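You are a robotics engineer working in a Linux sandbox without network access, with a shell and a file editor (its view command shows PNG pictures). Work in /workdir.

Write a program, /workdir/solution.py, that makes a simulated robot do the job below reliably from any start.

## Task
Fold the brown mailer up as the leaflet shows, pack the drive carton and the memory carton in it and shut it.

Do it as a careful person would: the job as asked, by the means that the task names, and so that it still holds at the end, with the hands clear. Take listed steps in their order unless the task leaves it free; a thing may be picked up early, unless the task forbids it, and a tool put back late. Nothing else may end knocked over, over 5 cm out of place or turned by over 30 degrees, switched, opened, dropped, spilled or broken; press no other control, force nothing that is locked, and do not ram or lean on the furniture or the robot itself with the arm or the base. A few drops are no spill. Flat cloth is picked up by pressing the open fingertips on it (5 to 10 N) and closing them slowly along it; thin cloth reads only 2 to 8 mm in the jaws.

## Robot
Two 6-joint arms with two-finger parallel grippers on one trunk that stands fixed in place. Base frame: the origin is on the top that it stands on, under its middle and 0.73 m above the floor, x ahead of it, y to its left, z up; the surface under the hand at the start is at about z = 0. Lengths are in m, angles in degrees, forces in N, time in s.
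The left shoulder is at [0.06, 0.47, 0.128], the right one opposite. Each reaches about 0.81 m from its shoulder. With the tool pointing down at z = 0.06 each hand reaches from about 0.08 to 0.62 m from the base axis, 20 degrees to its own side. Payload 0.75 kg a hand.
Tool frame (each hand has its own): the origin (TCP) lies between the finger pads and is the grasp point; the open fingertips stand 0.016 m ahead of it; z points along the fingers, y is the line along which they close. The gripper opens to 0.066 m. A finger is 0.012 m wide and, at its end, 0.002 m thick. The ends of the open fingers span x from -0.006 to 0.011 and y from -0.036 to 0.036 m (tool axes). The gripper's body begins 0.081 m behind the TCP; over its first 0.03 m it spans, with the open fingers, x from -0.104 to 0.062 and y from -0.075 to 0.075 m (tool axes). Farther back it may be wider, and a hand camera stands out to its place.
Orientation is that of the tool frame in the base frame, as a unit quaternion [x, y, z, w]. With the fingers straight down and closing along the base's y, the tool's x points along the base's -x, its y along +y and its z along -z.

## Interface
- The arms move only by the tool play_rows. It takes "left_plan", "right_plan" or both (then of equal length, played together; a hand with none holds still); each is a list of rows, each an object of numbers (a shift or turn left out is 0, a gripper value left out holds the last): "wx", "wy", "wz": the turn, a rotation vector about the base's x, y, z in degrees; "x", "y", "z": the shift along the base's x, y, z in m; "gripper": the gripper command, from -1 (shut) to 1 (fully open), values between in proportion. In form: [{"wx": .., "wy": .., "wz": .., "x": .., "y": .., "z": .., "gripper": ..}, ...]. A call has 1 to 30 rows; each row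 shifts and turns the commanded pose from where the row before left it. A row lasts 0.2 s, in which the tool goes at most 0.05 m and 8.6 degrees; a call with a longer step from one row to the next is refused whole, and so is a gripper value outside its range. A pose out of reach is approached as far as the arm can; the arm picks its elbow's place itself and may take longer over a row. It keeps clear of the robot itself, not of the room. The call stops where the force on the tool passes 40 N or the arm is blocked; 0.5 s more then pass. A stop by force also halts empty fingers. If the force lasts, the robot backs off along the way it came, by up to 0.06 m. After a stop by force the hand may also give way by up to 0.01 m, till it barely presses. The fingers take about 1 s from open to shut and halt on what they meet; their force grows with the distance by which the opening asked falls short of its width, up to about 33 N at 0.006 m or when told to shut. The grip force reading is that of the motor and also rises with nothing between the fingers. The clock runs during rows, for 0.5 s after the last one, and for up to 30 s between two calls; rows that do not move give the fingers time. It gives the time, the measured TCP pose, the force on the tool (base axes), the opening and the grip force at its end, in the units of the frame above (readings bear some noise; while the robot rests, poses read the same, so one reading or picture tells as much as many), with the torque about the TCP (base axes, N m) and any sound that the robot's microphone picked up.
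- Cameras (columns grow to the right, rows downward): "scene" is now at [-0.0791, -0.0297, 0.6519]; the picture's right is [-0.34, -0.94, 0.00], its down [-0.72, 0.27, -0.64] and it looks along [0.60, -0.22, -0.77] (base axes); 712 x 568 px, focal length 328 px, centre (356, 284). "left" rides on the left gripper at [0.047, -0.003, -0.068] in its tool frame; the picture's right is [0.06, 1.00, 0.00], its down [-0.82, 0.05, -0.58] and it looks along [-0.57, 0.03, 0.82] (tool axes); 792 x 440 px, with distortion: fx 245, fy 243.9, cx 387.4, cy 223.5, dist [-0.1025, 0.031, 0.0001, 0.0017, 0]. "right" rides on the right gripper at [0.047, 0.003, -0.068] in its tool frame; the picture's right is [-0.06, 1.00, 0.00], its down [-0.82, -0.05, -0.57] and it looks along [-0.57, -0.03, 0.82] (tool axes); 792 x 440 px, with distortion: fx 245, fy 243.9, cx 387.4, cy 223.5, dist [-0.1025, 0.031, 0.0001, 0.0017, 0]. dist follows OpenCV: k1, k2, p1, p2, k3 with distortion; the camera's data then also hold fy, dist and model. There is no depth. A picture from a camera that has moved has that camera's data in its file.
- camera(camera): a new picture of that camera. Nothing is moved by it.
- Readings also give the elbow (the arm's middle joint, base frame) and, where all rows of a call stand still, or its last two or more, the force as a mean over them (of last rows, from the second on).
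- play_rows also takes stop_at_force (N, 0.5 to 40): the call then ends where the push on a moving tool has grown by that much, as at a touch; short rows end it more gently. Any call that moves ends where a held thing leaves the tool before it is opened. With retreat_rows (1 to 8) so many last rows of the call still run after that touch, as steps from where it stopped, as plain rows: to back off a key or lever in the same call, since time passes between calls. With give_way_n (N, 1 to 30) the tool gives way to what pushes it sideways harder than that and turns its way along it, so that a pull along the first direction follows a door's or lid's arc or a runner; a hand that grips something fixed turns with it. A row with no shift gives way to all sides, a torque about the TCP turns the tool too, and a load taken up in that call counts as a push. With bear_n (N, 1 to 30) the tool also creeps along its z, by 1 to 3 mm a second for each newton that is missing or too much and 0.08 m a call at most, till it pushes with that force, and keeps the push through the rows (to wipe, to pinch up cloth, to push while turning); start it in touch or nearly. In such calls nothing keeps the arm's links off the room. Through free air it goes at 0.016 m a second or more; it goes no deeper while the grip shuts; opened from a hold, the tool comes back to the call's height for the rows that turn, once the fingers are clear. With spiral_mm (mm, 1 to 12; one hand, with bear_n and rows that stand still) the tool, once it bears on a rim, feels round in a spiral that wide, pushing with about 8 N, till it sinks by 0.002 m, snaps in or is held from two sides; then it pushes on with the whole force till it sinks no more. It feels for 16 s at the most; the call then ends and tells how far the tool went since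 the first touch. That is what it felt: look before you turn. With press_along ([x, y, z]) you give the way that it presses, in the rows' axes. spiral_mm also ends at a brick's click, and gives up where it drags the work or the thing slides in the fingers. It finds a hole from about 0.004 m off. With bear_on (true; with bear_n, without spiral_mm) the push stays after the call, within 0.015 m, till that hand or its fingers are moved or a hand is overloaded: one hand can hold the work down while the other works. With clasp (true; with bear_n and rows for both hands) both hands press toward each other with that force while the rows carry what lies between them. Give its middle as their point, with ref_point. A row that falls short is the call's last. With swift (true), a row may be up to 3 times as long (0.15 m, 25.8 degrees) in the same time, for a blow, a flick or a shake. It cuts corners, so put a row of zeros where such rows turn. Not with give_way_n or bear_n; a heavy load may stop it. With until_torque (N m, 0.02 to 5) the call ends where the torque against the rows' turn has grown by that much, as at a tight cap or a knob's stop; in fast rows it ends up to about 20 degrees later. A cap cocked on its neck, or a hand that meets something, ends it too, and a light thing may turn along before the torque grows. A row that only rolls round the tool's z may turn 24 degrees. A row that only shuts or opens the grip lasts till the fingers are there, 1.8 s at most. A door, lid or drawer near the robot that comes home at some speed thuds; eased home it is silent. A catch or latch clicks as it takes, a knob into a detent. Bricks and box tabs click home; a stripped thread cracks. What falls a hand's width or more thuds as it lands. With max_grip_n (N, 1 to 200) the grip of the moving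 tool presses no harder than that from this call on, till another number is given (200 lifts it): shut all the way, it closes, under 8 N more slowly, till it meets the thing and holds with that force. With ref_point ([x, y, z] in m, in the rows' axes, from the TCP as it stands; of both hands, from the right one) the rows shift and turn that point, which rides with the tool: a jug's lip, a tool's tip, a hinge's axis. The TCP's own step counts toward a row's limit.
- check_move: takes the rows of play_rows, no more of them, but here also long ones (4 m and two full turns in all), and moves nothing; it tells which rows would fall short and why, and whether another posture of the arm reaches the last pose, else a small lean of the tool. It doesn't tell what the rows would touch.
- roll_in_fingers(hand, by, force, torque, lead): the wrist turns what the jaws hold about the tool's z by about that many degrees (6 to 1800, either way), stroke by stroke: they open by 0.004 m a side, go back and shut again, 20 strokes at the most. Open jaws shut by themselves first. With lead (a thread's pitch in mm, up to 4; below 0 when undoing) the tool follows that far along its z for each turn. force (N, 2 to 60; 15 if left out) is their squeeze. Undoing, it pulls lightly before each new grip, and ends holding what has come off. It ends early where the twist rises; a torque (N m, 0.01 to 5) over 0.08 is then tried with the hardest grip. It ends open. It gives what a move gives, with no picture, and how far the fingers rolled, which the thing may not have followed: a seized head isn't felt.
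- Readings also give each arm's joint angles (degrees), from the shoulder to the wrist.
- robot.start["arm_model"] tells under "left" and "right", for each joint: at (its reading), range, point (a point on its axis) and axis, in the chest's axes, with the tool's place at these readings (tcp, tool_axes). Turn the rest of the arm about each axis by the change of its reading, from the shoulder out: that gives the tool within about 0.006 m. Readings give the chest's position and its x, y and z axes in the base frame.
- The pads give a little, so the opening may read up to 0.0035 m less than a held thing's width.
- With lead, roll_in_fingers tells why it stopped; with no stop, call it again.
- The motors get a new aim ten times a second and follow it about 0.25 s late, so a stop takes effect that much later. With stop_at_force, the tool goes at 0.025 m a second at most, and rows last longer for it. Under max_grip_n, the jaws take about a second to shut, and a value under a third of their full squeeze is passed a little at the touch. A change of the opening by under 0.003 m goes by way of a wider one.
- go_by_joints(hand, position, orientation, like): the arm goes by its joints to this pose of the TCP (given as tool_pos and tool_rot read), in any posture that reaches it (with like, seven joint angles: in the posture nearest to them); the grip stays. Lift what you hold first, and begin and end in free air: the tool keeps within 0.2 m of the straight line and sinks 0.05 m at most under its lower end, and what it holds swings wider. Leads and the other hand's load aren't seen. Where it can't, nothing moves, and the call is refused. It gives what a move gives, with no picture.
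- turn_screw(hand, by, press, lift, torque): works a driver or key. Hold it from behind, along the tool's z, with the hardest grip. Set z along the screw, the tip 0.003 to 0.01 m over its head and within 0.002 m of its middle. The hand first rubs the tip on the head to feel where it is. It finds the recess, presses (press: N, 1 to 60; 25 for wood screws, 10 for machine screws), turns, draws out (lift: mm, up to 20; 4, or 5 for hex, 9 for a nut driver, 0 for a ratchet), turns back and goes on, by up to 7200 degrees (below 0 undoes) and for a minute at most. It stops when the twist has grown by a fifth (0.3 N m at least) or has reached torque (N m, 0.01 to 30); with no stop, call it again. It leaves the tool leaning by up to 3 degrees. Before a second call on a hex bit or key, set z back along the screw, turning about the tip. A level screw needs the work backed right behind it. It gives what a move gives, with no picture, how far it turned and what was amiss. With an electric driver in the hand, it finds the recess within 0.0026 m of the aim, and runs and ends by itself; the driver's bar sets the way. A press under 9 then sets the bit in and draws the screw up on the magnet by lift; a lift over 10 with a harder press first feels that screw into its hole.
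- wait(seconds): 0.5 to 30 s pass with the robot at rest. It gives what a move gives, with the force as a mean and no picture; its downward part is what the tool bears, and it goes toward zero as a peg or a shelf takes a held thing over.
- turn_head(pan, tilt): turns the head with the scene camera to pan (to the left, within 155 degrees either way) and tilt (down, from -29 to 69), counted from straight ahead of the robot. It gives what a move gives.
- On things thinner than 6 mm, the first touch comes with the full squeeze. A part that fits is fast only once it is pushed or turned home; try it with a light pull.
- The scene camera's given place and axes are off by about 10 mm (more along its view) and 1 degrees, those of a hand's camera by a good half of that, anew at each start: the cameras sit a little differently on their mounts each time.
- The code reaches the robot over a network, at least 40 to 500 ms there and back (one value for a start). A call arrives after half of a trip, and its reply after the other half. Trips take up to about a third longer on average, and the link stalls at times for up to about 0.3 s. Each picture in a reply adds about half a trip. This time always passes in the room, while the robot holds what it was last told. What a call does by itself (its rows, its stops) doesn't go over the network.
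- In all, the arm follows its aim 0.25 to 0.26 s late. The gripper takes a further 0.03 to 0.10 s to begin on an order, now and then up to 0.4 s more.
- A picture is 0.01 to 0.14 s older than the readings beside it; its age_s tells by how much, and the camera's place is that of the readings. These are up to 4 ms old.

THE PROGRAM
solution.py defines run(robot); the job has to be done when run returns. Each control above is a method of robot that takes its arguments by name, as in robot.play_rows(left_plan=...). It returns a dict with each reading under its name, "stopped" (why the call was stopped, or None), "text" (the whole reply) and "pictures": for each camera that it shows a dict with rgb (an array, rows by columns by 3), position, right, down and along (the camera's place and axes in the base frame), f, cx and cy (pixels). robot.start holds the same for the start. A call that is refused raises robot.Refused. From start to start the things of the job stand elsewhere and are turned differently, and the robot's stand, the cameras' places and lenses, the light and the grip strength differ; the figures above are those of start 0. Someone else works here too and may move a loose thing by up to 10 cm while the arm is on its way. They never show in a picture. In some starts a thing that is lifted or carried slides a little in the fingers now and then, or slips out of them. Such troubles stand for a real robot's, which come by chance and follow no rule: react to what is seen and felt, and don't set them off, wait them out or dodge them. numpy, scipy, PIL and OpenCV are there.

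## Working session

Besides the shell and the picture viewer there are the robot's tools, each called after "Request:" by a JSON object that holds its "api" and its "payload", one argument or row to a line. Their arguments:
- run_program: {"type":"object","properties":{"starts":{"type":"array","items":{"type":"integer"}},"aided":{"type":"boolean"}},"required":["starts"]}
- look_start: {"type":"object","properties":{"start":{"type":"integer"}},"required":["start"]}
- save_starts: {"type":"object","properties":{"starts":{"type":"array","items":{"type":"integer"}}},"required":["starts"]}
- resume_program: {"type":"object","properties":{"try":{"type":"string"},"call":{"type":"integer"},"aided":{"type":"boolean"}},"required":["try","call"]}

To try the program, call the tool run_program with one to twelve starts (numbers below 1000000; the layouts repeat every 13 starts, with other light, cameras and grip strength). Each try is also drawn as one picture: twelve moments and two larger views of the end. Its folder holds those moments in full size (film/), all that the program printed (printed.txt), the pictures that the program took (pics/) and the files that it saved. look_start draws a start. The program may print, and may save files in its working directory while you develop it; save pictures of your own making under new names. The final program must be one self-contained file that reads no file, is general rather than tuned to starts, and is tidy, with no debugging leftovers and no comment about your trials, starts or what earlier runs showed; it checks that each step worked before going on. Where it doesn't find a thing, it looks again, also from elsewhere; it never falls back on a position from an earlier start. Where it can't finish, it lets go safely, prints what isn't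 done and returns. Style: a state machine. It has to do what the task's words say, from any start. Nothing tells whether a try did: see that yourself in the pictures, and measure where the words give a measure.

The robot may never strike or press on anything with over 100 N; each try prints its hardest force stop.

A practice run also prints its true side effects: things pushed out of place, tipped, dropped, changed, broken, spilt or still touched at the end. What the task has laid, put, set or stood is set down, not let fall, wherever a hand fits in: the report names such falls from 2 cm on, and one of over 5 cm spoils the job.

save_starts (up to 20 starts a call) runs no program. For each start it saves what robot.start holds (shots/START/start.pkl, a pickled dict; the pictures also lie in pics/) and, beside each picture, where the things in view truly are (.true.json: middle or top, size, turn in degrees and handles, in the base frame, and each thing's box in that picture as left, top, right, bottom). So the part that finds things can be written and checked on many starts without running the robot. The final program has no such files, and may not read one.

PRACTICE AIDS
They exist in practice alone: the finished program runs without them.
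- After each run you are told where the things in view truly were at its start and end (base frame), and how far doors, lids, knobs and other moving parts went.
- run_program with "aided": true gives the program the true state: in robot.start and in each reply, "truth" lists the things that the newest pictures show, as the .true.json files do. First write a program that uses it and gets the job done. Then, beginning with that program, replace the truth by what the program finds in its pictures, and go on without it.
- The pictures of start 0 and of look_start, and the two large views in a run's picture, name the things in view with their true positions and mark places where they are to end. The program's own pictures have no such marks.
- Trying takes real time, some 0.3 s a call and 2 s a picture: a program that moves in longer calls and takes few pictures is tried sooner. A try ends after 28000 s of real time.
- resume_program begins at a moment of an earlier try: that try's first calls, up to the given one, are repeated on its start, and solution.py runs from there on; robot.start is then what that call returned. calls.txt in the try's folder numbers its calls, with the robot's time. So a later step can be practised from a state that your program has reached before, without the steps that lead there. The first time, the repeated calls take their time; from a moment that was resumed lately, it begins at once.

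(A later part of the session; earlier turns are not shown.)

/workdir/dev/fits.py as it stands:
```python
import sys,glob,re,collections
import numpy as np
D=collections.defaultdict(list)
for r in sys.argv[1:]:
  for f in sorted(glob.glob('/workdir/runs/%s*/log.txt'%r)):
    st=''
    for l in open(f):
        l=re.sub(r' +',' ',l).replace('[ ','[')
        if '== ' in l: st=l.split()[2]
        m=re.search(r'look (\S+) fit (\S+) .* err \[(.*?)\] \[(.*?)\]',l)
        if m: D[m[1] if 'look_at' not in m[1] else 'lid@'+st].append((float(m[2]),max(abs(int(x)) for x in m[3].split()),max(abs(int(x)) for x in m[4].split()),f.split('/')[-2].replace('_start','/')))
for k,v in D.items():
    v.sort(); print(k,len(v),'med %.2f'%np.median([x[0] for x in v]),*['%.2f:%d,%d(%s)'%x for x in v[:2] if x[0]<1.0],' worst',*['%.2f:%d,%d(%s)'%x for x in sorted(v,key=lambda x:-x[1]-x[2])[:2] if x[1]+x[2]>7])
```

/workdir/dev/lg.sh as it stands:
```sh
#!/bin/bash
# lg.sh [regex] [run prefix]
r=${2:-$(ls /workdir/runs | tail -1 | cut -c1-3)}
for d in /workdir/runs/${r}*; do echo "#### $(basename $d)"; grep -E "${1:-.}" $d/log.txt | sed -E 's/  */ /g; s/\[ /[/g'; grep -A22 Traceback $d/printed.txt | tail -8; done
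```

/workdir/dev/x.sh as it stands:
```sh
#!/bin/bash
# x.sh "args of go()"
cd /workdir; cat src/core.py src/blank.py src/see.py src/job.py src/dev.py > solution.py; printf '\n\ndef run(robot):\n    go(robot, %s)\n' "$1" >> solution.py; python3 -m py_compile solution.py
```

```bash
cd /workdir; dev/lg.sh "tuck_flap\+(13|16) " 101 | grep -v "####" | cut -d' ' -f3- | cut -c1-80 | paste - - ; python3 dev/fits.py 2>&1 | tail -25; dev/x.sh ""
```

```text
tuck_flap+13 L[44 78 71] e[1 5 0] F[-10 3 3] o4.5/21	tuck_flap+16 R[-40 3 109] e[0 3 4] F[2 -12 -2] o0.2
tuck_flap+13 L[43 76 71] e[0 3 0] F[-8 3 4] o3.1/33	tuck_flap+16 R[-40 1 106] e[-1 1 1] F[0 0 4] o0.0
tuck_flap+13 L[46 79 71] e[3 6 0] F[-9 1 2] o4.3/21	tuck_flap+16 R[-39 -3 103] e[0 -3 -2] F[-2 7 4] o0.0
tuck_flap+13 L[46 79 72] e[3 6 1] F[-11 3 5] o3.2/33	tuck_flap+16 R[-40 1 102] e[-1 1 -3] F[-4 19 -1] o0.1
tuck_flap+13 L[45 78 71] e[2 5 0] F[-10 2 4] o2.4/33	tuck_flap+16 R[-39 -3 105] e[0 -3 0] F[-6 16 0] o0.0
tuck_flap+13 L[42 74 71] e[-1 1 0] F[-10 2 3] o3.5/32	tuck_flap+16 R[-40 1 106] e[-1 1 1] F[5 -14 -1] o0.1
tuck_flap+13 L[46 77 72] e[2 4 1] F[-8 3 4] o4.0/32	tuck_flap+16 R[-40 1 108] e[-1 1 3] F[5 -15 -1] o0.3
tuck_flap+13 L[42 78 70] e[-1 5 -1] F[-9 3 6] o4.1/20	tuck_flap+16 R[-39 1 105] e[0 1 -1] F[2 -15 0] o0.0
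```

Request:
{"api": "run_program", "payload": {
  "starts": [82,83,84,85,86,87,88,89,90,91],
  "aided": true
}}

```text
start 82: the program ran to its end; ended at 757 s after 336 calls; force stops 1, the hardest at 40 N; side effects: none; picture: runs/102_start82/film.png
truly, at the start (base frame, m): brown mailer middle [0.24, 0.087, 0.002], turned 93.0 degrees; drive carton middle [0.236, -0.3, 0.013], turned -154.0 degrees; brown mailer inside top [0.236, 0.087, 0.003], turned 93.0 degrees; memory carton middle [0.28, -0.39, 0.013], turned -154.0 degrees; brown mailer front wall middle [0.33, 0.093, 0.002], turned to 0.0 degrees (shut 90.0, open 0.0); brown mailer left front ear middle [0.336, -0.029, 0.002], turned to -0.0 degrees (shut 90.0, open 0.0); brown mailer left outer wall middle [0.247, -0.042, 0.002], turned to -0.0 degrees (shut 90.0, open 0.0); brown mailer left wall top middle [0.249, -0.077, 0.002], turned to 0.0 degrees (shut 90.0, open 0.0); brown mailer right front ear middle [0.322, 0.213, 0.002], turned to -0.0 degrees (shut 90.0, open 0.0); brown mailer left inner wall middle [0.251, -0.112, 0.002], turned to 0.0 degrees (shut 90.0, open 0.0); brown mailer back wall middle [0.149, 0.082, 0.002], turned to -0.0 degrees (shut 90.0, open 0.0); brown mailer right outer wall middle [0.232, 0.217, 0.002], turned to -0.0 degrees (shut 90.0, open 0.0); brown mailer left back ear middle [0.158, -0.039, 0.002], turned to 0.0 degrees (shut 90.0, open 0.0); brown mailer right wall top middle [0.23, 0.252, 0.002], turned to 0.0 degrees (shut 90.0, open 0.0); brown mailer right back ear middle [0.144, 0.203, 0.002], turned to 0.0 degrees (shut 90.0, open 0.0); order tray middle [0.258, -0.345, 0.006], turned -154.0 degrees
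truly, at the end (base frame, m): brown mailer middle [0.246, 0.004, 0.002], turned 79.0 degrees; order tray middle [0.258, -0.345, 0.006], turned -154.0 degrees; brown mailer right wall top middle [0.265, 0.098, 0.065], turned to 78.9 degrees (shut 90.0, open 0.0); brown mailer right outer wall middle [0.265, 0.101, 0.033], turned to 89.6 degrees (shut 90.0, open 0.0); brown mailer left wall top middle [0.228, -0.089, 0.065], turned to 80.5 degrees (shut 90.0, open 0.0); brown mailer right inner wall middle [0.264, 0.094, 0.035], turned to 100.3 degrees (shut 90.0, open 0.0); brown mailer right front ear middle [0.3, 0.091, 0.035], turned to 89.7 degrees (shut 90.0, open 0.0); brown mailer left front ear middle [0.264, -0.096, 0.035], turned to 89.9 degrees (shut 90.0, open 0.0); brown mailer left outer wall middle [0.227, -0.092, 0.033], turned to 89.6 degrees (shut 90.0, open 0.0); brown mailer left inner wall middle [0.229, -0.085, 0.035], turned to 98.7 degrees (shut 90.0, open 0.0); brown mailer lid middle [0.243, 0.005, 0.062], turned to 93.7 degrees (shut 90.0, open 0.0); brown mailer front wall middle [0.308, -0.008, 0.033], turned to 83.3 degrees (shut 90.0, open 0.0); brown mailer back wall middle [0.188, 0.016, 0.033], turned to 88.6 degrees (shut 90.0, open 0.0); brown mailer tuck flap middle [0.3, -0.006, 0.032], turned to 85.5 degrees (shut 90.0, open 0.0)
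truly, parts that move: brown mailer front wall turns from 90 (shut) to 0 (open) degrees: 0 at the start, 0 to 92.3 on the way, 83.3 at the end; brown mailer left front ear turns from 90 (shut) to 0 (open) degrees: -0 at the start, -5.8 to 165.9 on the way, 89.9 at the end; brown mailer left outer wall turns from 90 (shut) to 0 (open) degrees: -0 at the start, -4.8 to 90.4 on the way, 89.6 at the end; brown mailer left wall top turns from 90 (shut) to 0 (open) degrees: 0 at the start, 0 to 98.3 on the way, 80.5 at the end; brown mailer right front ear turns from 90 (shut) to 0 (open) degrees: -0 at the start, -0 to 150.5 on the way, 89.7 at the end; brown mailer left inner wall turns from 90 (shut) to 0 (open) degrees: 0 at the start, 0 to 110.3 on the way, 98.7 at the end; brown mailer back wall turns from 90 (shut) to 0 (open) degrees: -0 at the start, -0.1 to 129.9 on the way, 88.6 at the end; brown mailer right outer wall turns from 90 (shut) to 0 (open) degrees: -0 at the start, -4.8 to 90.8 on the way, 89.6 at the end
The mailer is folded, packed and shut.

start 83: the program ran to its end; ended at 639 s after 303 calls; force stops 0; side effects: none; picture: runs/102_start83/film.png
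truly, at the start (base frame, m): brown mailer middle [0.293, 0.042, 0.002], turned 109.0 degrees; drive carton middle [0.312, -0.38, 0.013], turned 166.0 degrees; brown mailer inside top [0.289, 0.041, 0.003], turned 109.0 degrees; memory carton middle [0.288, -0.477, 0.013], turned 166.0 degrees; brown mailer back wall middle [0.207, 0.013, 0.002], turned to -0.0 degrees (shut 90.0, open 0.0); brown mailer left outer wall middle [0.334, -0.081, 0.002], turned to -0.0 degrees (shut 90.0, open 0.0); brown mailer left back ear middle [0.247, -0.101, 0.002], turned to 0.0 degrees (shut 90.0, open 0.0); brown mailer front wall middle [0.378, 0.071, 0.002], turned to 0.0 degrees (shut 90.0, open 0.0); brown mailer left wall top middle [0.345, -0.114, 0.002], turned to 0.0 degrees (shut 90.0, open 0.0); brown mailer left front ear middle [0.416, -0.044, 0.002], turned to -0.0 degrees (shut 90.0, open 0.0); brown mailer lid middle [0.122, -0.015, 0.002], turned to -0.0 degrees (shut 90.0, open 0.0); brown mailer left inner wall middle [0.356, -0.146, 0.002], turned to 0.0 degrees (shut 90.0, open 0.0); brown mailer right outer wall middle [0.251, 0.166, 0.002], turned to -0.0 degrees (shut 90.0, open 0.0); brown mailer right back ear middle [0.169, 0.129, 0.002], turned to 0.0 degrees (shut 90.0, open 0.0); brown mailer left lid wing middle [0.157, -0.12, 0.002], turned to 0.0 degrees (shut 90.0, open 0.0); brown mailer right front ear middle [0.338, 0.186, 0.002], turned to -0.0 degrees (shut 90.0, open 0.0)
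truly, at the end (base frame, m): brown mailer middle [0.235, 0.011, 0.002], turned 74.0 degrees; brown mailer right wall top middle [0.262, 0.102, 0.065], turned to 80.2 degrees (shut 90.0, open 0.0); brown mailer right outer wall middle [0.263, 0.106, 0.033], turned to 89.6 degrees (shut 90.0, open 0.0); brown mailer right inner wall middle [0.261, 0.099, 0.035], turned to 99.1 degrees (shut 90.0, open 0.0); brown mailer right front ear middle [0.297, 0.092, 0.035], turned to 89.7 degrees (shut 90.0, open 0.0); order tray middle [0.3, -0.429, 0.006], turned 166.0 degrees; brown mailer left wall top middle [0.208, -0.08, 0.065], turned to 80.3 degrees (shut 90.0, open 0.0); brown mailer left front ear middle [0.243, -0.09, 0.035], turned to 89.8 degrees (shut 90.0, open 0.0); brown mailer left outer wall middle [0.207, -0.083, 0.033], turned to 89.6 degrees (shut 90.0, open 0.0); brown mailer left inner wall middle [0.209, -0.076, 0.035], turned to 99.0 degrees (shut 90.0, open 0.0); brown mailer left lid wing middle [0.206, -0.071, 0.039], turned to 89.0 degrees (shut 90.0, open 0.0); brown mailer lid middle [0.231, 0.012, 0.062], turned to 94.5 degrees (shut 90.0, open 0.0); brown mailer back wall middle [0.177, 0.028, 0.033], turned to 87.8 degrees (shut 90.0, open 0.0); brown mailer front wall middle [0.295, -0.007, 0.033], turned to 83.3 degrees (shut 90.0, open 0.0); brown mailer tuck flap middle [0.287, -0.004, 0.032], turned to 84.6 degrees (shut 90.0, open 0.0)
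truly, parts that move: brown mailer back wall turns from 90 (shut) to 0 (open) degrees: -0 at the start, -0.1 to 128.2 on the way, 87.8 at the end; brown mailer left outer wall turns from 90 (shut) to 0 (open) degrees: -0 at the start, -1.8 to 90.4 on the way, 89.6 at the end; brown mailer left back ear turns from 90 (shut) to 0 (open) degrees: 0 at the start, 0 to 152.7 on the way, 89.5 at the end; brown mailer front wall turns from 90 (shut) to 0 (open) degrees: 0 at the start, 0 to 89.2 on the way, 83.3 at the end; brown mailer left wall top turns from 90 (shut) to 0 (open) degrees: 0 at the start, 0 to 98.5 on the way, 80.3 at the end; brown mailer left front ear turns from 90 (shut) to 0 (open) degrees: -0 at the start, -0 to 164.9 on the way, 89.8 at the end; brown mailer lid turns from 90 (shut) to 0 (open) degrees: -0 at the start, -3.4 to 94.5 on the way, 94.5 at the end; brown mailer left inner wall turns from 90 (shut) to 0 (open) degrees: 0 at the start, 0 to 109.3 on the way, 99 at the end
The mailer is folded, packed and shut.

start 84: the program ran to its end; ended at 682 s after 338 calls; force stops 3, the hardest at 60 N; side effects: none; picture: runs/102_start84/film.png
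truly, at the start (base frame, m): brown mailer middle [0.252, 0.035, 0.002], turned 128.0 degrees; drive carton middle [0.239, -0.41, 0.013], turned 0.0 degrees; brown mailer inside top [0.249, 0.033, 0.003], turned 128.0 degrees; memory carton middle [0.238, -0.31, 0.013], turned 0.0 degrees; brown mailer left outer wall middle [0.333, -0.067, 0.002], turned to -0.0 degrees (shut 90.0, open 0.0); brown mailer front wall middle [0.323, 0.091, 0.002], turned to 0.0 degrees (shut 90.0, open 0.0); brown mailer back wall middle [0.182, -0.021, 0.002], turned to -0.0 degrees (shut 90.0, open 0.0); brown mailer left front ear middle [0.398, -0.004, 0.002], turned to -0.0 degrees (shut 90.0, open 0.0); brown mailer left wall top middle [0.355, -0.094, 0.002], turned to 0.0 degrees (shut 90.0, open 0.0); brown mailer left back ear middle [0.258, -0.115, 0.002], turned to 0.0 degrees (shut 90.0, open 0.0); brown mailer left inner wall middle [0.376, -0.121, 0.002], turned to 0.0 degrees (shut 90.0, open 0.0); brown mailer right outer wall middle [0.172, 0.137, 0.002], turned to -0.0 degrees (shut 90.0, open 0.0); brown mailer lid middle [0.112, -0.077, 0.002], turned to -0.0 degrees (shut 90.0, open 0.0); brown mailer left lid wing middle [0.18, -0.163, 0.002], turned to 0.0 degrees (shut 90.0, open 0.0); brown mailer right front ear middle [0.247, 0.186, 0.002], turned to -0.0 degrees (shut 90.0, open 0.0); brown mailer right back ear middle [0.107, 0.074, 0.002], turned to 0.0 degrees (shut 90.0, open 0.0)
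truly, at the end (base frame, m): brown mailer middle [0.254, -0.001, 0.002], turned 80.0 degrees; order tray middle [0.239, -0.36, 0.006], turned 0.0 degrees; brown mailer right wall top middle [0.272, 0.093, 0.065], turned to 80.6 degrees (shut 90.0, open 0.0); brown mailer left wall top middle [0.237, -0.094, 0.065], turned to 81.7 degrees (shut 90.0, open 0.0); brown mailer right outer wall middle [0.272, 0.096, 0.033], turned to 89.6 degrees (shut 90.0, open 0.0); brown mailer left front ear middle [0.273, -0.101, 0.035], turned to 89.8 degrees (shut 90.0, open 0.0); brown mailer right inner wall middle [0.271, 0.089, 0.035], turned to 98.7 degrees (shut 90.0, open 0.0); brown mailer left outer wall middle [0.237, -0.098, 0.033], turned to 89.6 degrees (shut 90.0, open 0.0); brown mailer right front ear middle [0.307, 0.086, 0.035], turned to 89.7 degrees (shut 90.0, open 0.0); brown mailer left inner wall middle [0.238, -0.091, 0.035], turned to 97.6 degrees (shut 90.0, open 0.0); brown mailer lid middle [0.249, 0.0, 0.062], turned to 95.5 degrees (shut 90.0, open 0.0); brown mailer front wall middle [0.316, -0.012, 0.033], turned to 83.4 degrees (shut 90.0, open 0.0); brown mailer tuck flap middle [0.308, -0.01, 0.032], turned to 83.5 degrees (shut 90.0, open 0.0); brown mailer back wall middle [0.195, 0.01, 0.033], turned to 86.8 degrees (shut 90.0, open 0.0)
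truly, parts that move: brown mailer left outer wall turns from 90 (shut) to 0 (open) degrees: -0 at the start, -1.9 to 90.4 on the way, 89.6 at the end; brown mailer front wall turns from 90 (shut) to 0 (open) degrees: 0 at the start, 0 to 89.2 on the way, 83.4 at the end; brown mailer back wall turns from 90 (shut) to 0 (open) degrees: -0 at the start, -0 to 127.9 on the way, 86.8 at the end; brown mailer left front ear turns from 90 (shut) to 0 (open) degrees: -0 at the start, -0 to 165.5 on the way, 89.8 at the end; brown mailer left wall top turns from 90 (shut) to 0 (open) degrees: 0 at the start, 0 to 98.7 on the way, 81.7 at the end; brown mailer left back ear turns from 90 (shut) to 0 (open) degrees: 0 at the start, 0 to 150.5 on the way, 89.5 at the end; brown mailer left inner wall turns from 90 (shut) to 0 (open) degrees: 0 at the start, 0 to 110.9 on the way, 97.6 at the end; brown mailer right outer wall turns from 90 (shut) to 0 (open) degrees: -0 at the start, -8.4 to 90.5 on the way, 89.6 at the end
fetch: a hand does not get where it should: stopped in row 2 (right hand): the force on the tool passed its limit at 51 N
The mailer is folded, packed and shut.

start 85: the program ran to its end; ended at 703 s after 303 calls; force stops 0; side effects: none; picture: runs/102_start85/film.png
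truly, at the start (base frame, m): brown mailer middle [0.337, 0.013, 0.002], turned 102.0 degrees; drive carton middle [0.237, -0.361, 0.013], turned -138.0 degrees; brown mailer inside top [0.333, 0.012, 0.003], turned 102.0 degrees; memory carton middle [0.305, -0.435, 0.013], turned -138.0 degrees; brown mailer back wall middle [0.248, -0.005, 0.002], turned to -0.0 degrees (shut 90.0, open 0.0); brown mailer left back ear middle [0.274, -0.124, 0.002], turned to 0.0 degrees (shut 90.0, open 0.0); brown mailer left outer wall middle [0.363, -0.114, 0.002], turned to -0.0 degrees (shut 90.0, open 0.0); brown mailer lid middle [0.161, -0.023, 0.002], turned to -0.0 degrees (shut 90.0, open 0.0); brown mailer right back ear middle [0.225, 0.114, 0.002], turned to 0.0 degrees (shut 90.0, open 0.0); brown mailer front wall middle [0.425, 0.031, 0.002], turned to 0.0 degrees (shut 90.0, open 0.0); brown mailer right outer wall middle [0.311, 0.14, 0.002], turned to -0.0 degrees (shut 90.0, open 0.0); brown mailer left wall top middle [0.37, -0.149, 0.002], turned to 0.0 degrees (shut 90.0, open 0.0); brown mailer left lid wing middle [0.182, -0.131, 0.002], turned to 0.0 degrees (shut 90.0, open 0.0); brown mailer left front ear middle [0.448, -0.088, 0.002], turned to -0.0 degrees (shut 90.0, open 0.0); brown mailer right lid wing middle [0.138, 0.085, 0.002], turned to 0.0 degrees (shut 90.0, open 0.0); brown mailer right wall top middle [0.304, 0.174, 0.002], turned to 0.0 degrees (shut 90.0, open 0.0)
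truly, at the end (base frame, m): brown mailer middle [0.249, -0.002, 0.002], turned 79.0 degrees; brown mailer right wall top middle [0.267, 0.091, 0.065], turned to 79.9 degrees (shut 90.0, open 0.0); order tray middle [0.271, -0.398, 0.006], turned -138.0 degrees; brown mailer left wall top middle [0.231, -0.096, 0.065], turned to 80.7 degrees (shut 90.0, open 0.0); brown mailer right outer wall middle [0.268, 0.095, 0.033], turned to 89.6 degrees (shut 90.0, open 0.0); brown mailer right inner wall middle [0.266, 0.088, 0.035], turned to 99.4 degrees (shut 90.0, open 0.0); brown mailer right front ear middle [0.303, 0.084, 0.035], turned to 89.7 degrees (shut 90.0, open 0.0); brown mailer left front ear middle [0.267, -0.102, 0.035], turned to 89.8 degrees (shut 90.0, open 0.0); brown mailer left outer wall middle [0.231, -0.099, 0.033], turned to 89.6 degrees (shut 90.0, open 0.0); brown mailer left inner wall middle [0.232, -0.092, 0.035], turned to 98.5 degrees (shut 90.0, open 0.0); brown mailer lid middle [0.245, -0.001, 0.062], turned to 94.9 degrees (shut 90.0, open 0.0); brown mailer front wall middle [0.311, -0.014, 0.033], turned to 83.3 degrees (shut 90.0, open 0.0); brown mailer tuck flap middle [0.303, -0.012, 0.032], turned to 84.1 degrees (shut 90.0, open 0.0); brown mailer back wall middle [0.19, 0.009, 0.033], turned to 87.3 degrees (shut 90.0, open 0.0)
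truly, parts that move: brown mailer back wall turns from 90 (shut) to 0 (open) degrees: -0 at the start, -0 to 126.5 on the way, 87.3 at the end; brown mailer left back ear turns from 90 (shut) to 0 (open) degrees: 0 at the start, 0 to 147.7 on the way, 89.5 at the end; brown mailer left outer wall turns from 90 (shut) to 0 (open) degrees: -0 at the start, -3 to 90.4 on the way, 89.6 at the end; brown mailer lid turns from 90 (shut) to 0 (open) degrees: -0 at the start, -5.3 to 95 on the way, 94.9 at the end; brown mailer right back ear turns from 90 (shut) to 0 (open) degrees: 0 at the start, 0 to 168.6 on the way, 89.5 at the end; brown mailer front wall turns from 90 (shut) to 0 (open) degrees: 0 at the start, 0 to 89.8 on the way, 83.3 at the end; brown mailer right outer wall turns from 90 (shut) to 0 (open) degrees: -0 at the start, -7.2 to 90.4 on the way, 89.6 at the end; brown mailer left wall top turns from 90 (shut) to 0 (open) degrees: 0 at the start, 0 to 99.3 on the way, 80.7 at the end
The mailer is folded, packed and shut.

start 86: the program ran to its end; ended at 639 s after 309 calls; force stops 0; side effects: none; picture: runs/102_start86/film.png
truly, at the start (base frame, m): brown mailer middle [0.331, 0.002, 0.002], turned 82.0 degrees; drive carton middle [0.315, -0.391, 0.013], turned 81.0 degrees; brown mailer inside top [0.327, 0.003, 0.003], turned 82.0 degrees; memory carton middle [0.216, -0.375, 0.013], turned 81.0 degrees; order tray middle [0.265, -0.383, 0.006], turned 81.0 degrees; brown mailer left inner wall middle [0.304, -0.195, 0.002], turned to 0.0 degrees (shut 90.0, open 0.0); brown mailer left wall top middle [0.309, -0.161, 0.002], turned to 0.0 degrees (shut 90.0, open 0.0); brown mailer left outer wall middle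 [0.313, -0.127, 0.002], turned to -0.0 degrees (shut 90.0, open 0.0); brown mailer left front ear middle [0.403, -0.13, 0.002], turned to -0.0 degrees (shut 90.0, open 0.0); brown mailer left back ear middle [0.226, -0.106, 0.002], turned to 0.0 degrees (shut 90.0, open 0.0); brown mailer left lid wing middle [0.138, -0.083, 0.002], turned to 0.0 degrees (shut 90.0, open 0.0); brown mailer right inner wall middle [0.357, 0.2, 0.002], turned to 0.0 degrees (shut 90.0, open 0.0); brown mailer right wall top middle [0.353, 0.166, 0.002], turned to 0.0 degrees (shut 90.0, open 0.0); brown mailer front wall middle [0.42, -0.01, 0.002], turned to 0.0 degrees (shut 90.0, open 0.0); brown mailer back wall middle [0.241, 0.014, 0.002], turned to -0.0 degrees (shut 90.0, open 0.0); brown mailer right outer wall middle [0.348, 0.131, 0.002], turned to -0.0 degrees (shut 90.0, open 0.0)
truly, at the end (base frame, m): brown mailer middle [0.256, 0.002, 0.002], turned 79.0 degrees; order tray middle [0.265, -0.383, 0.006], turned 81.0 degrees; brown mailer right wall top middle [0.274, 0.095, 0.065], turned to 81.4 degrees (shut 90.0, open 0.0); brown mailer left wall top middle [0.238, -0.092, 0.065], turned to 82.2 degrees (shut 90.0, open 0.0); brown mailer right outer wall middle [0.274, 0.098, 0.033], turned to 89.6 degrees (shut 90.0, open 0.0); brown mailer right inner wall middle [0.273, 0.091, 0.035], turned to 97.9 degrees (shut 90.0, open 0.0); brown mailer right front ear middle [0.31, 0.088, 0.035], turned to 89.8 degrees (shut 90.0, open 0.0); brown mailer left front ear middle [0.274, -0.098, 0.035], turned to 89.8 degrees (shut 90.0, open 0.0); brown mailer left outer wall middle [0.238, -0.095, 0.033], turned to 89.6 degrees (shut 90.0, open 0.0); brown mailer left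 inner wall middle [0.239, -0.088, 0.034], turned to 97.1 degrees (shut 90.0, open 0.0); brown mailer lid middle [0.251, 0.003, 0.062], turned to 95.4 degrees (shut 90.0, open 0.0); brown mailer back wall middle [0.196, 0.013, 0.033], turned to 86.9 degrees (shut 90.0, open 0.0); brown mailer front wall middle [0.318, -0.01, 0.033], turned to 83.4 degrees (shut 90.0, open 0.0); brown mailer tuck flap middle [0.309, -0.008, 0.032], turned to 83.5 degrees (shut 90.0, open 0.0)
truly, parts that move: brown mailer left inner wall turns from 90 (shut) to 0 (open) degrees: 0 at the start, 0 to 107.5 on the way, 97.1 at the end; brown mailer left wall top turns from 90 (shut) to 0 (open) degrees: 0 at the start, 0 to 98.6 on the way, 82.2 at the end; brown mailer left outer wall turns from 90 (shut) to 0 (open) degrees: -0 at the start, -1.7 to 90.4 on the way, 89.6 at the end; brown mailer left front ear turns from 90 (shut) to 0 (open) degrees: -0 at the start, -1.1 to 164.5 on the way, 89.8 at the end; brown mailer left back ear turns from 90 (shut) to 0 (open) degrees: 0 at the start, 0 to 150.4 on the way, 89.5 at the end; brown mailer left lid wing turns from 90 (shut) to 0 (open) degrees: 0 at the start, -0.3 to 93 on the way, 89 at the end; brown mailer right inner wall turns from 90 (shut) to 0 (open) degrees: 0 at the start, 0 to 107 on the way, 97.9 at the end; brown mailer right wall top turns from 90 (shut) to 0 (open) degrees: 0 at the start, 0 to 88.4 on the way, 81.4 at the end
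The mailer is folded, packed and shut.

start 87: the program ran to its end; ended at 681 s after 335 calls; force stops 0; side effects: none; picture: runs/102_start87/film.png
truly, at the start (base frame, m): brown mailer middle [0.237, 0.065, 0.002], turned 115.0 degrees; drive carton middle [0.278, -0.294, 0.013], turned 156.0 degrees; brown mailer inside top [0.233, 0.064, 0.003], turned 115.0 degrees; memory carton middle [0.237, -0.386, 0.013], turned 156.0 degrees; brown mailer left outer wall middle [0.291, -0.053, 0.002], turned to -0.0 degrees (shut 90.0, open 0.0); brown mailer left front ear middle [0.368, -0.008, 0.002], turned to -0.0 degrees (shut 90.0, open 0.0); brown mailer left wall top middle [0.305, -0.085, 0.002], turned to 0.0 degrees (shut 90.0, open 0.0); brown mailer front wall middle [0.319, 0.103, 0.002], turned to 0.0 degrees (shut 90.0, open 0.0); brown mailer left back ear middle [0.206, -0.082, 0.002], turned to 0.0 degrees (shut 90.0, open 0.0); brown mailer left inner wall middle [0.32, -0.116, 0.002], turned to 0.0 degrees (shut 90.0, open 0.0); brown mailer back wall middle [0.154, 0.028, 0.002], turned to -0.0 degrees (shut 90.0, open 0.0); brown mailer left lid wing middle [0.119, -0.11, 0.002], turned to 0.0 degrees (shut 90.0, open 0.0); brown mailer right outer wall middle [0.182, 0.183, 0.002], turned to -0.0 degrees (shut 90.0, open 0.0); brown mailer right front ear middle [0.267, 0.213, 0.002], turned to -0.0 degrees (shut 90.0, open 0.0); brown mailer lid middle [0.073, -0.01, 0.002], turned to -0.0 degrees (shut 90.0, open 0.0); brown mailer right back ear middle [0.105, 0.138, 0.002], turned to 0.0 degrees (shut 90.0, open 0.0)
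truly, at the end (base frame, m): brown mailer middle [0.246, 0.008, 0.002], turned 79.0 degrees; order tray middle [0.257, -0.34, 0.006], turned 156.0 degrees; brown mailer right wall top middle [0.264, 0.102, 0.065], turned to 80.2 degrees (shut 90.0, open 0.0); brown mailer right outer wall middle [0.265, 0.105, 0.033], turned to 89.6 degrees (shut 90.0, open 0.0); brown mailer right inner wall middle [0.263, 0.098, 0.035], turned to 99.1 degrees (shut 90.0, open 0.0); brown mailer right front ear middle [0.3, 0.095, 0.035], turned to 89.8 degrees (shut 90.0, open 0.0); brown mailer left wall top middle [0.229, -0.086, 0.065], turned to 81.1 degrees (shut 90.0, open 0.0); brown mailer left front ear middle [0.265, -0.092, 0.035], turned to 89.9 degrees (shut 90.0, open 0.0); brown mailer left outer wall middle [0.228, -0.089, 0.033], turned to 89.6 degrees (shut 90.0, open 0.0); brown mailer left inner wall middle [0.229, -0.082, 0.035], turned to 98.2 degrees (shut 90.0, open 0.0); brown mailer lid middle [0.244, 0.008, 0.062], turned to 93.1 degrees (shut 90.0, open 0.0); brown mailer back wall middle [0.188, 0.019, 0.033], turned to 89.2 degrees (shut 90.0, open 0.0); brown mailer tuck flap middle [0.301, -0.002, 0.032], turned to 86.1 degrees (shut 90.0, open 0.0); brown mailer front wall middle [0.308, -0.004, 0.033], turned to 83.3 degrees (shut 90.0, open 0.0)
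truly, parts that move: brown mailer left outer wall turns from 90 (shut) to 0 (open) degrees: -0 at the start, -3.9 to 90.4 on the way, 89.6 at the end; brown mailer left front ear turns from 90 (shut) to 0 (open) degrees: -0 at the start, -0 to 164.6 on the way, 89.9 at the end; brown mailer left wall top turns from 90 (shut) to 0 (open) degrees: 0 at the start, 0 to 98.8 on the way, 81.1 at the end; brown mailer front wall turns from 90 (shut) to 0 (open) degrees: 0 at the start, 0 to 89.7 on the way, 83.3 at the end; brown mailer left back ear turns from 90 (shut) to 0 (open) degrees: 0 at the start, 0 to 147.6 on the way, 89.5 at the end; brown mailer left inner wall turns from 90 (shut) to 0 (open) degrees: 0 at the start, -0.1 to 110.2 on the way, 98.2 at the end; brown mailer back wall turns from 90 (shut) to 0 (open) degrees: -0 at the start, -0 to 126.3 on the way, 89.2 at the end; brown mailer left lid wing turns from 90 (shut) to 0 (open) degrees: 0 at the start, -1.1 to 91.6 on the way, 89 at the end
fetch: the memory carton is not gripped
The mailer is folded, packed and shut.

start 88: the program ran to its end; ended at 641 s after 308 calls; force stops 0; side effects: none; picture: runs/102_start88/film.png
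truly, at the start (base frame, m): brown mailer middle [0.331, 0.054, 0.002], turned 88.0 degrees; drive carton middle [0.14, -0.302, 0.013], turned -94.0 degrees; brown mailer inside top [0.327, 0.054, 0.003], turned 88.0 degrees; memory carton middle [0.24, -0.309, 0.013], turned -94.0 degrees; brown mailer back wall middle [0.241, 0.058, 0.002], turned to -0.0 degrees (shut 90.0, open 0.0); brown mailer left back ear middle [0.237, -0.063, 0.002], turned to 0.0 degrees (shut 90.0, open 0.0); brown mailer left outer wall middle [0.326, -0.076, 0.002], turned to -0.0 degrees (shut 90.0, open 0.0); brown mailer left wall top middle [0.324, -0.111, 0.002], turned to 0.0 degrees (shut 90.0, open 0.0); brown mailer front wall middle [0.422, 0.05, 0.002], turned to -0.0 degrees (shut 90.0, open 0.0); brown mailer left front ear middle [0.415, -0.071, 0.002], turned to -0.0 degrees (shut 90.0, open 0.0); brown mailer lid middle [0.152, 0.062, 0.002], turned to -0.0 degrees (shut 90.0, open 0.0); brown mailer left lid wing middle [0.147, -0.049, 0.002], turned to 0.0 degrees (shut 90.0, open 0.0); brown mailer left inner wall middle [0.323, -0.145, 0.002], turned to 0.0 degrees (shut 90.0, open 0.0); brown mailer right back ear middle [0.248, 0.179, 0.002], turned to 0.0 degrees (shut 90.0, open 0.0); brown mailer right outer wall middle [0.337, 0.184, 0.002], turned to -0.0 degrees (shut 90.0, open 0.0); brown mailer right lid wing middle [0.156, 0.172, 0.002], turned to 0.0 degrees (shut 90.0, open 0.0)
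truly, at the end (base frame, m): brown mailer middle [0.239, 0.009, 0.002], turned 77.0 degrees; order tray middle [0.19, -0.306, 0.006], turned -94.0 degrees; brown mailer right wall top middle [0.261, 0.102, 0.065], turned to 79.2 degrees (shut 90.0, open 0.0); brown mailer right outer wall middle [0.262, 0.105, 0.033], turned to 89.6 degrees (shut 90.0, open 0.0); brown mailer right inner wall middle [0.26, 0.098, 0.035], turned to 100.0 degrees (shut 90.0, open 0.0); brown mailer left wall top middle [0.218, -0.084, 0.065], turned to 79.1 degrees (shut 90.0, open 0.0); brown mailer right front ear middle [0.296, 0.093, 0.035], turned to 89.8 degrees (shut 90.0, open 0.0); brown mailer left front ear middle [0.254, -0.092, 0.035], turned to 89.8 degrees (shut 90.0, open 0.0); brown mailer left outer wall middle [0.217, -0.087, 0.033], turned to 89.6 degrees (shut 90.0, open 0.0); brown mailer left inner wall middle [0.219, -0.08, 0.035], turned to 100.1 degrees (shut 90.0, open 0.0); brown mailer lid middle [0.235, 0.01, 0.062], turned to 94.9 degrees (shut 90.0, open 0.0); brown mailer back wall middle [0.18, 0.023, 0.033], turned to 87.4 degrees (shut 90.0, open 0.0); brown mailer front wall middle [0.301, -0.005, 0.033], turned to 83.2 degrees (shut 90.0, open 0.0); brown mailer tuck flap middle [0.292, -0.003, 0.032], turned to 84.1 degrees (shut 90.0, open 0.0)
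truly, parts that move: brown mailer back wall turns from 90 (shut) to 0 (open) degrees: -0 at the start, -0 to 128.1 on the way, 87.4 at the end; brown mailer left back ear turns from 90 (shut) to 0 (open) degrees: 0 at the start, 0 to 148.8 on the way, 89.5 at the end; brown mailer left outer wall turns from 90 (shut) to 0 (open) degrees: -0 at the start, -0.7 to 90.4 on the way, 89.6 at the end; brown mailer left wall top turns from 90 (shut) to 0 (open) degrees: 0 at the start, 0 to 98.7 on the way, 79.1 at the end; brown mailer front wall turns from 90 (shut) to 0 (open) degrees: -0 at the start, -0 to 89.3 on the way, 83.2 at the end; brown mailer left front ear turns from 90 (shut) to 0 (open) degrees: -0 at the start, -1.8 to 164.4 on the way, 89.8 at the end; brown mailer lid turns from 90 (shut) to 0 (open) degrees: -0 at the start, -6.2 to 95 on the way, 94.9 at the end; brown mailer left lid wing turns from 90 (shut) to 0 (open) degrees: 0 at the start, 0 to 97.2 on the way, 89 at the end
The mailer is folded, packed and shut.

start 89: the program ran to its end; ended at 652 s after 308 calls; force stops 0; side effects: none; picture: runs/102_start89/film.png
truly, at the start (base frame, m): brown mailer middle [0.255, 0.075, 0.002], turned 70.0 degrees; drive carton middle [0.23, -0.284, 0.013], turned -150.0 degrees; brown mailer inside top [0.251, 0.076, 0.003], turned 70.0 degrees; memory carton middle [0.28, -0.371, 0.013], turned -150.0 degrees; brown mailer front wall middle [0.34, 0.044, 0.002], turned to 0.0 degrees (shut 90.0, open 0.0); brown mailer left front ear middle [0.297, -0.07, 0.002], turned to -0.0 degrees (shut 90.0, open 0.0); brown mailer right front ear middle [0.381, 0.158, 0.002], turned to -0.0 degrees (shut 90.0, open 0.0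); brown mailer left outer wall middle [0.21, -0.047, 0.002], turned to -0.0 degrees (shut 90.0, open 0.0); brown mailer left wall top middle [0.198, -0.08, 0.002], turned to 0.0 degrees (shut 90.0, open 0.0); brown mailer right outer wall middle [0.3, 0.197, 0.002], turned to -0.0 degrees (shut 90.0, open 0.0); brown mailer back wall middle [0.17, 0.106, 0.002], turned to -0.0 degrees (shut 90.0, open 0.0); brown mailer left inner wall middle [0.186, -0.112, 0.002], turned to 0.0 degrees (shut 90.0, open 0.0); brown mailer right wall top middle [0.312, 0.23, 0.002], turned to 0.0 degrees (shut 90.0, open 0.0); brown mailer left back ear middle [0.129, -0.008, 0.002], turned to 0.0 degrees (shut 90.0, open 0.0); order tray middle [0.255, -0.328, 0.006], turned -150.0 degrees; brown mailer right back ear middle [0.213, 0.22, 0.002], turned to 0.0 degrees (shut 90.0, open 0.0)
truly, at the end (base frame, m): brown mailer middle [0.226, 0.014, 0.002], turned 72.0 degrees; order tray middle [0.255, -0.328, 0.006], turned -150.0 degrees; brown mailer right wall top middle [0.256, 0.105, 0.065], turned to 81.7 degrees (shut 90.0, open 0.0); brown mailer right outer wall middle [0.257, 0.108, 0.033], turned to 89.6 degrees (shut 90.0, open 0.0); brown mailer right inner wall middle [0.255, 0.101, 0.035], turned to 97.6 degrees (shut 90.0, open 0.0); brown mailer right front ear middle [0.29, 0.093, 0.035], turned to 89.7 degrees (shut 90.0, open 0.0); brown mailer left wall top middle [0.196, -0.076, 0.065], turned to 82.2 degrees (shut 90.0, open 0.0); brown mailer left front ear middle [0.23, -0.087, 0.035], turned to 89.9 degrees (shut 90.0, open 0.0); brown mailer left outer wall middle [0.195, -0.079, 0.033], turned to 89.6 degrees (shut 90.0, open 0.0); brown mailer left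 inner wall middle [0.197, -0.073, 0.034], turned to 97.1 degrees (shut 90.0, open 0.0); brown mailer left lid wing middle [0.196, -0.068, 0.039], turned to 89.0 degrees (shut 90.0, open 0.0); brown mailer lid middle [0.223, 0.015, 0.062], turned to 93.2 degrees (shut 90.0, open 0.0); brown mailer back wall middle [0.169, 0.033, 0.033], turned to 89.2 degrees (shut 90.0, open 0.0); brown mailer front wall middle [0.285, -0.006, 0.033], turned to 83.4 degrees (shut 90.0, open 0.0); brown mailer tuck flap middle [0.278, -0.003, 0.032], turned to 86.1 degrees (shut 90.0, open 0.0)
truly, parts that move: brown mailer front wall turns from 90 (shut) to 0 (open) degrees: 0 at the start, 0 to 89.7 on the way, 83.4 at the end; brown mailer left front ear turns from 90 (shut) to 0 (open) degrees: -0 at the start, -1.3 to 165.3 on the way, 89.9 at the end; brown mailer right front ear turns from 90 (shut) to 0 (open) degrees: -0 at the start, -0 to 155.8 on the way, 89.7 at the end; brown mailer left outer wall turns from 90 (shut) to 0 (open) degrees: -0 at the start, -0.3 to 90.4 on the way, 89.6 at the end; brown mailer left wall top turns from 90 (shut) to 0 (open) degrees: 0 at the start, 0 to 98.4 on the way, 82.2 at the end; brown mailer right outer wall turns from 90 (shut) to 0 (open) degrees: -0 at the start, -8.1 to 90.5 on the way, 89.6 at the end; brown mailer back wall turns from 90 (shut) to 0 (open) degrees: -0 at the start, -0 to 127.9 on the way, 89.2 at the end; brown mailer left inner wall turns from 90 (shut) to 0 (open) degrees: 0 at the start, 0 to 110.3 on the way, 97.1 at the end
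The mailer is folded, packed and shut.

start 90: the program ran to its end; ended at 712 s after 315 calls; force stops 0; side effects: none; picture: runs/102_start90/film.png
truly, at the start (base frame, m): brown mailer middle [0.215, 0.014, 0.002], turned 103.0 degrees; drive carton middle [0.262, -0.32, 0.013], turned 93.0 degrees; brown mailer inside top [0.211, 0.013, 0.003], turned 103.0 degrees; memory carton middle [0.162, -0.324, 0.013], turned 93.0 degrees; brown mailer front wall middle [0.303, 0.035, 0.002], turned to 0.0 degrees (shut 90.0, open 0.0); brown mailer left front ear middle [0.33, -0.083, 0.002], turned to -0.0 degrees (shut 90.0, open 0.0); brown mailer left outer wall middle [0.245, -0.112, 0.002], turned to -0.0 degrees (shut 90.0, open 0.0); brown mailer left wall top middle [0.253, -0.146, 0.002], turned to 0.0 degrees (shut 90.0, open 0.0); brown mailer back wall middle [0.127, -0.006, 0.002], turned to -0.0 degrees (shut 90.0, open 0.0); brown mailer right front ear middle [0.274, 0.153, 0.002], turned to -0.0 degrees (shut 90.0, open 0.0); order tray middle [0.212, -0.322, 0.006], turned 93.0 degrees; brown mailer left inner wall middle [0.261, -0.179, 0.002], turned to 0.0 degrees (shut 90.0, open 0.0); brown mailer left back ear middle [0.156, -0.124, 0.002], turned to 0.0 degrees (shut 90.0, open 0.0); brown mailer right outer wall middle [0.186, 0.141, 0.002], turned to -0.0 degrees (shut 90.0, open 0.0); brown mailer right wall top middle [0.178, 0.175, 0.002], turned to 0.0 degrees (shut 90.0, open 0.0); brown mailer right back ear middle [0.101, 0.112, 0.002], turned to 0.0 degrees (shut 90.0, open 0.0)
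truly, at the end (base frame, m): brown mailer middle [0.258, 0.003, 0.002], turned 80.0 degrees; order tray middle [0.212, -0.322, 0.006], turned 93.0 degrees; brown mailer right wall top middle [0.275, 0.097, 0.065], turned to 81.0 degrees (shut 90.0, open 0.0); brown mailer left wall top middle [0.241, -0.091, 0.065], turned to 80.4 degrees (shut 90.0, open 0.0); brown mailer right outer wall middle [0.275, 0.1, 0.033], turned to 89.6 degrees (shut 90.0, open 0.0); brown mailer right inner wall middle [0.274, 0.093, 0.035], turned to 98.3 degrees (shut 90.0, open 0.0); brown mailer right front ear middle [0.31, 0.09, 0.035], turned to 89.8 degrees (shut 90.0, open 0.0); brown mailer left front ear middle [0.277, -0.097, 0.035], turned to 89.8 degrees (shut 90.0, open 0.0); brown mailer left outer wall middle [0.241, -0.094, 0.033], turned to 89.6 degrees (shut 90.0, open 0.0); brown mailer left inner wall middle [0.242, -0.087, 0.035], turned to 98.9 degrees (shut 90.0, open 0.0); brown mailer lid middle [0.253, 0.004, 0.062], turned to 95.4 degrees (shut 90.0, open 0.0); brown mailer front wall middle [0.32, -0.008, 0.033], turned to 83.3 degrees (shut 90.0, open 0.0); brown mailer back wall middle [0.198, 0.013, 0.033], turned to 86.9 degrees (shut 90.0, open 0.0); brown mailer tuck flap middle [0.311, -0.007, 0.032], turned to 83.6 degrees (shut 90.0, open 0.0)
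truly, parts that move: brown mailer front wall turns from 90 (shut) to 0 (open) degrees: 0 at the start, 0 to 89.9 on the way, 83.3 at the end; brown mailer left front ear turns from 90 (shut) to 0 (open) degrees: -0 at the start, -1.5 to 164.6 on the way, 89.8 at the end; brown mailer left outer wall turns from 90 (shut) to 0 (open) degrees: -0 at the start, -2.2 to 90.4 on the way, 89.6 at the end; brown mailer left wall top turns from 90 (shut) to 0 (open) degrees: 0 at the start, 0 to 98.9 on the way, 80.4 at the end; brown mailer back wall turns from 90 (shut) to 0 (open) degrees: -0 at the start, -0.1 to 127.2 on the way, 86.9 at the end; brown mailer right front ear turns from 90 (shut) to 0 (open) degrees: -0 at the start, -0 to 150.5 on the way, 89.8 at the end; brown mailer left inner wall turns from 90 (shut) to 0 (open) degrees: 0 at the start, 0 to 111 on the way, 98.9 at the end; brown mailer left back ear turns from 90 (shut) to 0 (open) degrees: 0 at the start, 0 to 151.8 on the way, 89.5 at the end
The mailer is folded, packed and shut.

start 91: the program ran to its end; ended at 679 s after 338 calls; force stops 0; side effects: none; picture: runs/102_start91/film.png
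truly, at the start (base frame, m): brown mailer middle [0.326, 0.082, 0.002], turned 98.0 degrees; drive carton middle [0.239, -0.296, 0.013], turned -128.0 degrees; brown mailer inside top [0.322, 0.081, 0.003], turned 98.0 degrees; memory carton middle [0.318, -0.357, 0.013], turned -128.0 degrees; brown mailer front wall middle [0.415, 0.095, 0.002], turned to 0.0 degrees (shut 90.0, open 0.0); brown mailer left outer wall middle [0.344, -0.047, 0.002], turned to -0.0 degrees (shut 90.0, open 0.0); brown mailer left front ear middle [0.431, -0.025, 0.002], turned to -0.0 degrees (shut 90.0, open 0.0); brown mailer back wall middle [0.236, 0.068, 0.002], turned to -0.0 degrees (shut 90.0, open 0.0); brown mailer left wall top middle [0.35, -0.082, 0.002], turned to 0.0 degrees (shut 90.0, open 0.0); brown mailer left back ear middle [0.255, -0.051, 0.002], turned to 0.0 degrees (shut 90.0, open 0.0); brown mailer left inner wall middle [0.355, -0.116, 0.002], turned to 0.0 degrees (shut 90.0, open 0.0); brown mailer right outer wall middle [0.307, 0.21, 0.002], turned to -0.0 degrees (shut 90.0, open 0.0); brown mailer right front ear middle [0.396, 0.214, 0.002], turned to -0.0 degrees (shut 90.0, open 0.0); brown mailer right back ear middle [0.22, 0.188, 0.002], turned to 0.0 degrees (shut 90.0, open 0.0); brown mailer lid middle [0.148, 0.055, 0.002], turned to -0.0 degrees (shut 90.0, open 0.0); brown mailer right wall top middle [0.302, 0.245, 0.002], turned to 0.0 degrees (shut 90.0, open 0.0)
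truly, at the end (base frame, m): brown mailer middle [0.243, 0.003, 0.002], turned 77.0 degrees; order tray middle [0.282, -0.329, 0.006], turned -128.0 degrees; brown mailer right wall top middle [0.263, 0.096, 0.065], turned to 80.3 degrees (shut 90.0, open 0.0); brown mailer right outer wall middle [0.264, 0.1, 0.033], turned to 89.6 degrees (shut 90.0, open 0.0); brown mailer left wall top middle [0.222, -0.09, 0.065], turned to 80.6 degrees (shut 90.0, open 0.0); brown mailer right inner wall middle [0.263, 0.093, 0.035], turned to 98.9 degrees (shut 90.0, open 0.0); brown mailer right front ear middle [0.299, 0.088, 0.035], turned to 89.7 degrees (shut 90.0, open 0.0); brown mailer left front ear middle [0.258, -0.097, 0.035], turned to 89.8 degrees (shut 90.0, open 0.0); brown mailer left outer wall middle [0.221, -0.093, 0.033], turned to 89.6 degrees (shut 90.0, open 0.0); brown mailer left inner wall middle [0.223, -0.086, 0.035], turned to 98.6 degrees (shut 90.0, open 0.0); brown mailer lid middle [0.239, 0.004, 0.062], turned to 94.4 degrees (shut 90.0, open 0.0); brown mailer front wall middle [0.304, -0.01, 0.033], turned to 83.3 degrees (shut 90.0, open 0.0); brown mailer back wall middle [0.184, 0.016, 0.033], turned to 87.9 degrees (shut 90.0, open 0.0); brown mailer tuck flap middle [0.296, -0.009, 0.032], turned to 84.7 degrees (shut 90.0, open 0.0)
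truly, parts that move: brown mailer front wall turns from 90 (shut) to 0 (open) degrees: 0 at the start, 0 to 89.1 on the way, 83.3 at the end; brown mailer left outer wall turns from 90 (shut) to 0 (open) degrees: -0 at the start, -0.2 to 90.4 on the way, 89.6 at the end; brown mailer left front ear turns from 90 (shut) to 0 (open) degrees: -0 at the start, -1.4 to 165.9 on the way, 89.8 at the end; brown mailer back wall turns from 90 (shut) to 0 (open) degrees: -0 at the start, -0.1 to 126.5 on the way, 87.9 at the end; brown mailer left wall top turns from 90 (shut) to 0 (open) degrees: 0 at the start, 0 to 98.7 on the way, 80.6 at the end; brown mailer left back ear turns from 90 (shut) to 0 (open) degrees: 0 at the start, 0 to 145.7 on the way, 89.5 at the end; brown mailer left inner wall turns from 90 (shut) to 0 (open) degrees: 0 at the start, 0 to 110 on the way, 98.6 at the end; brown mailer right outer wall turns from 90 (shut) to 0 (open) degrees: -0 at the start, -7.1 to 90.4 on the way, 89.6 at the end
stow: the drive carton has slipped out
The mailer is folded, packed and shut.
```

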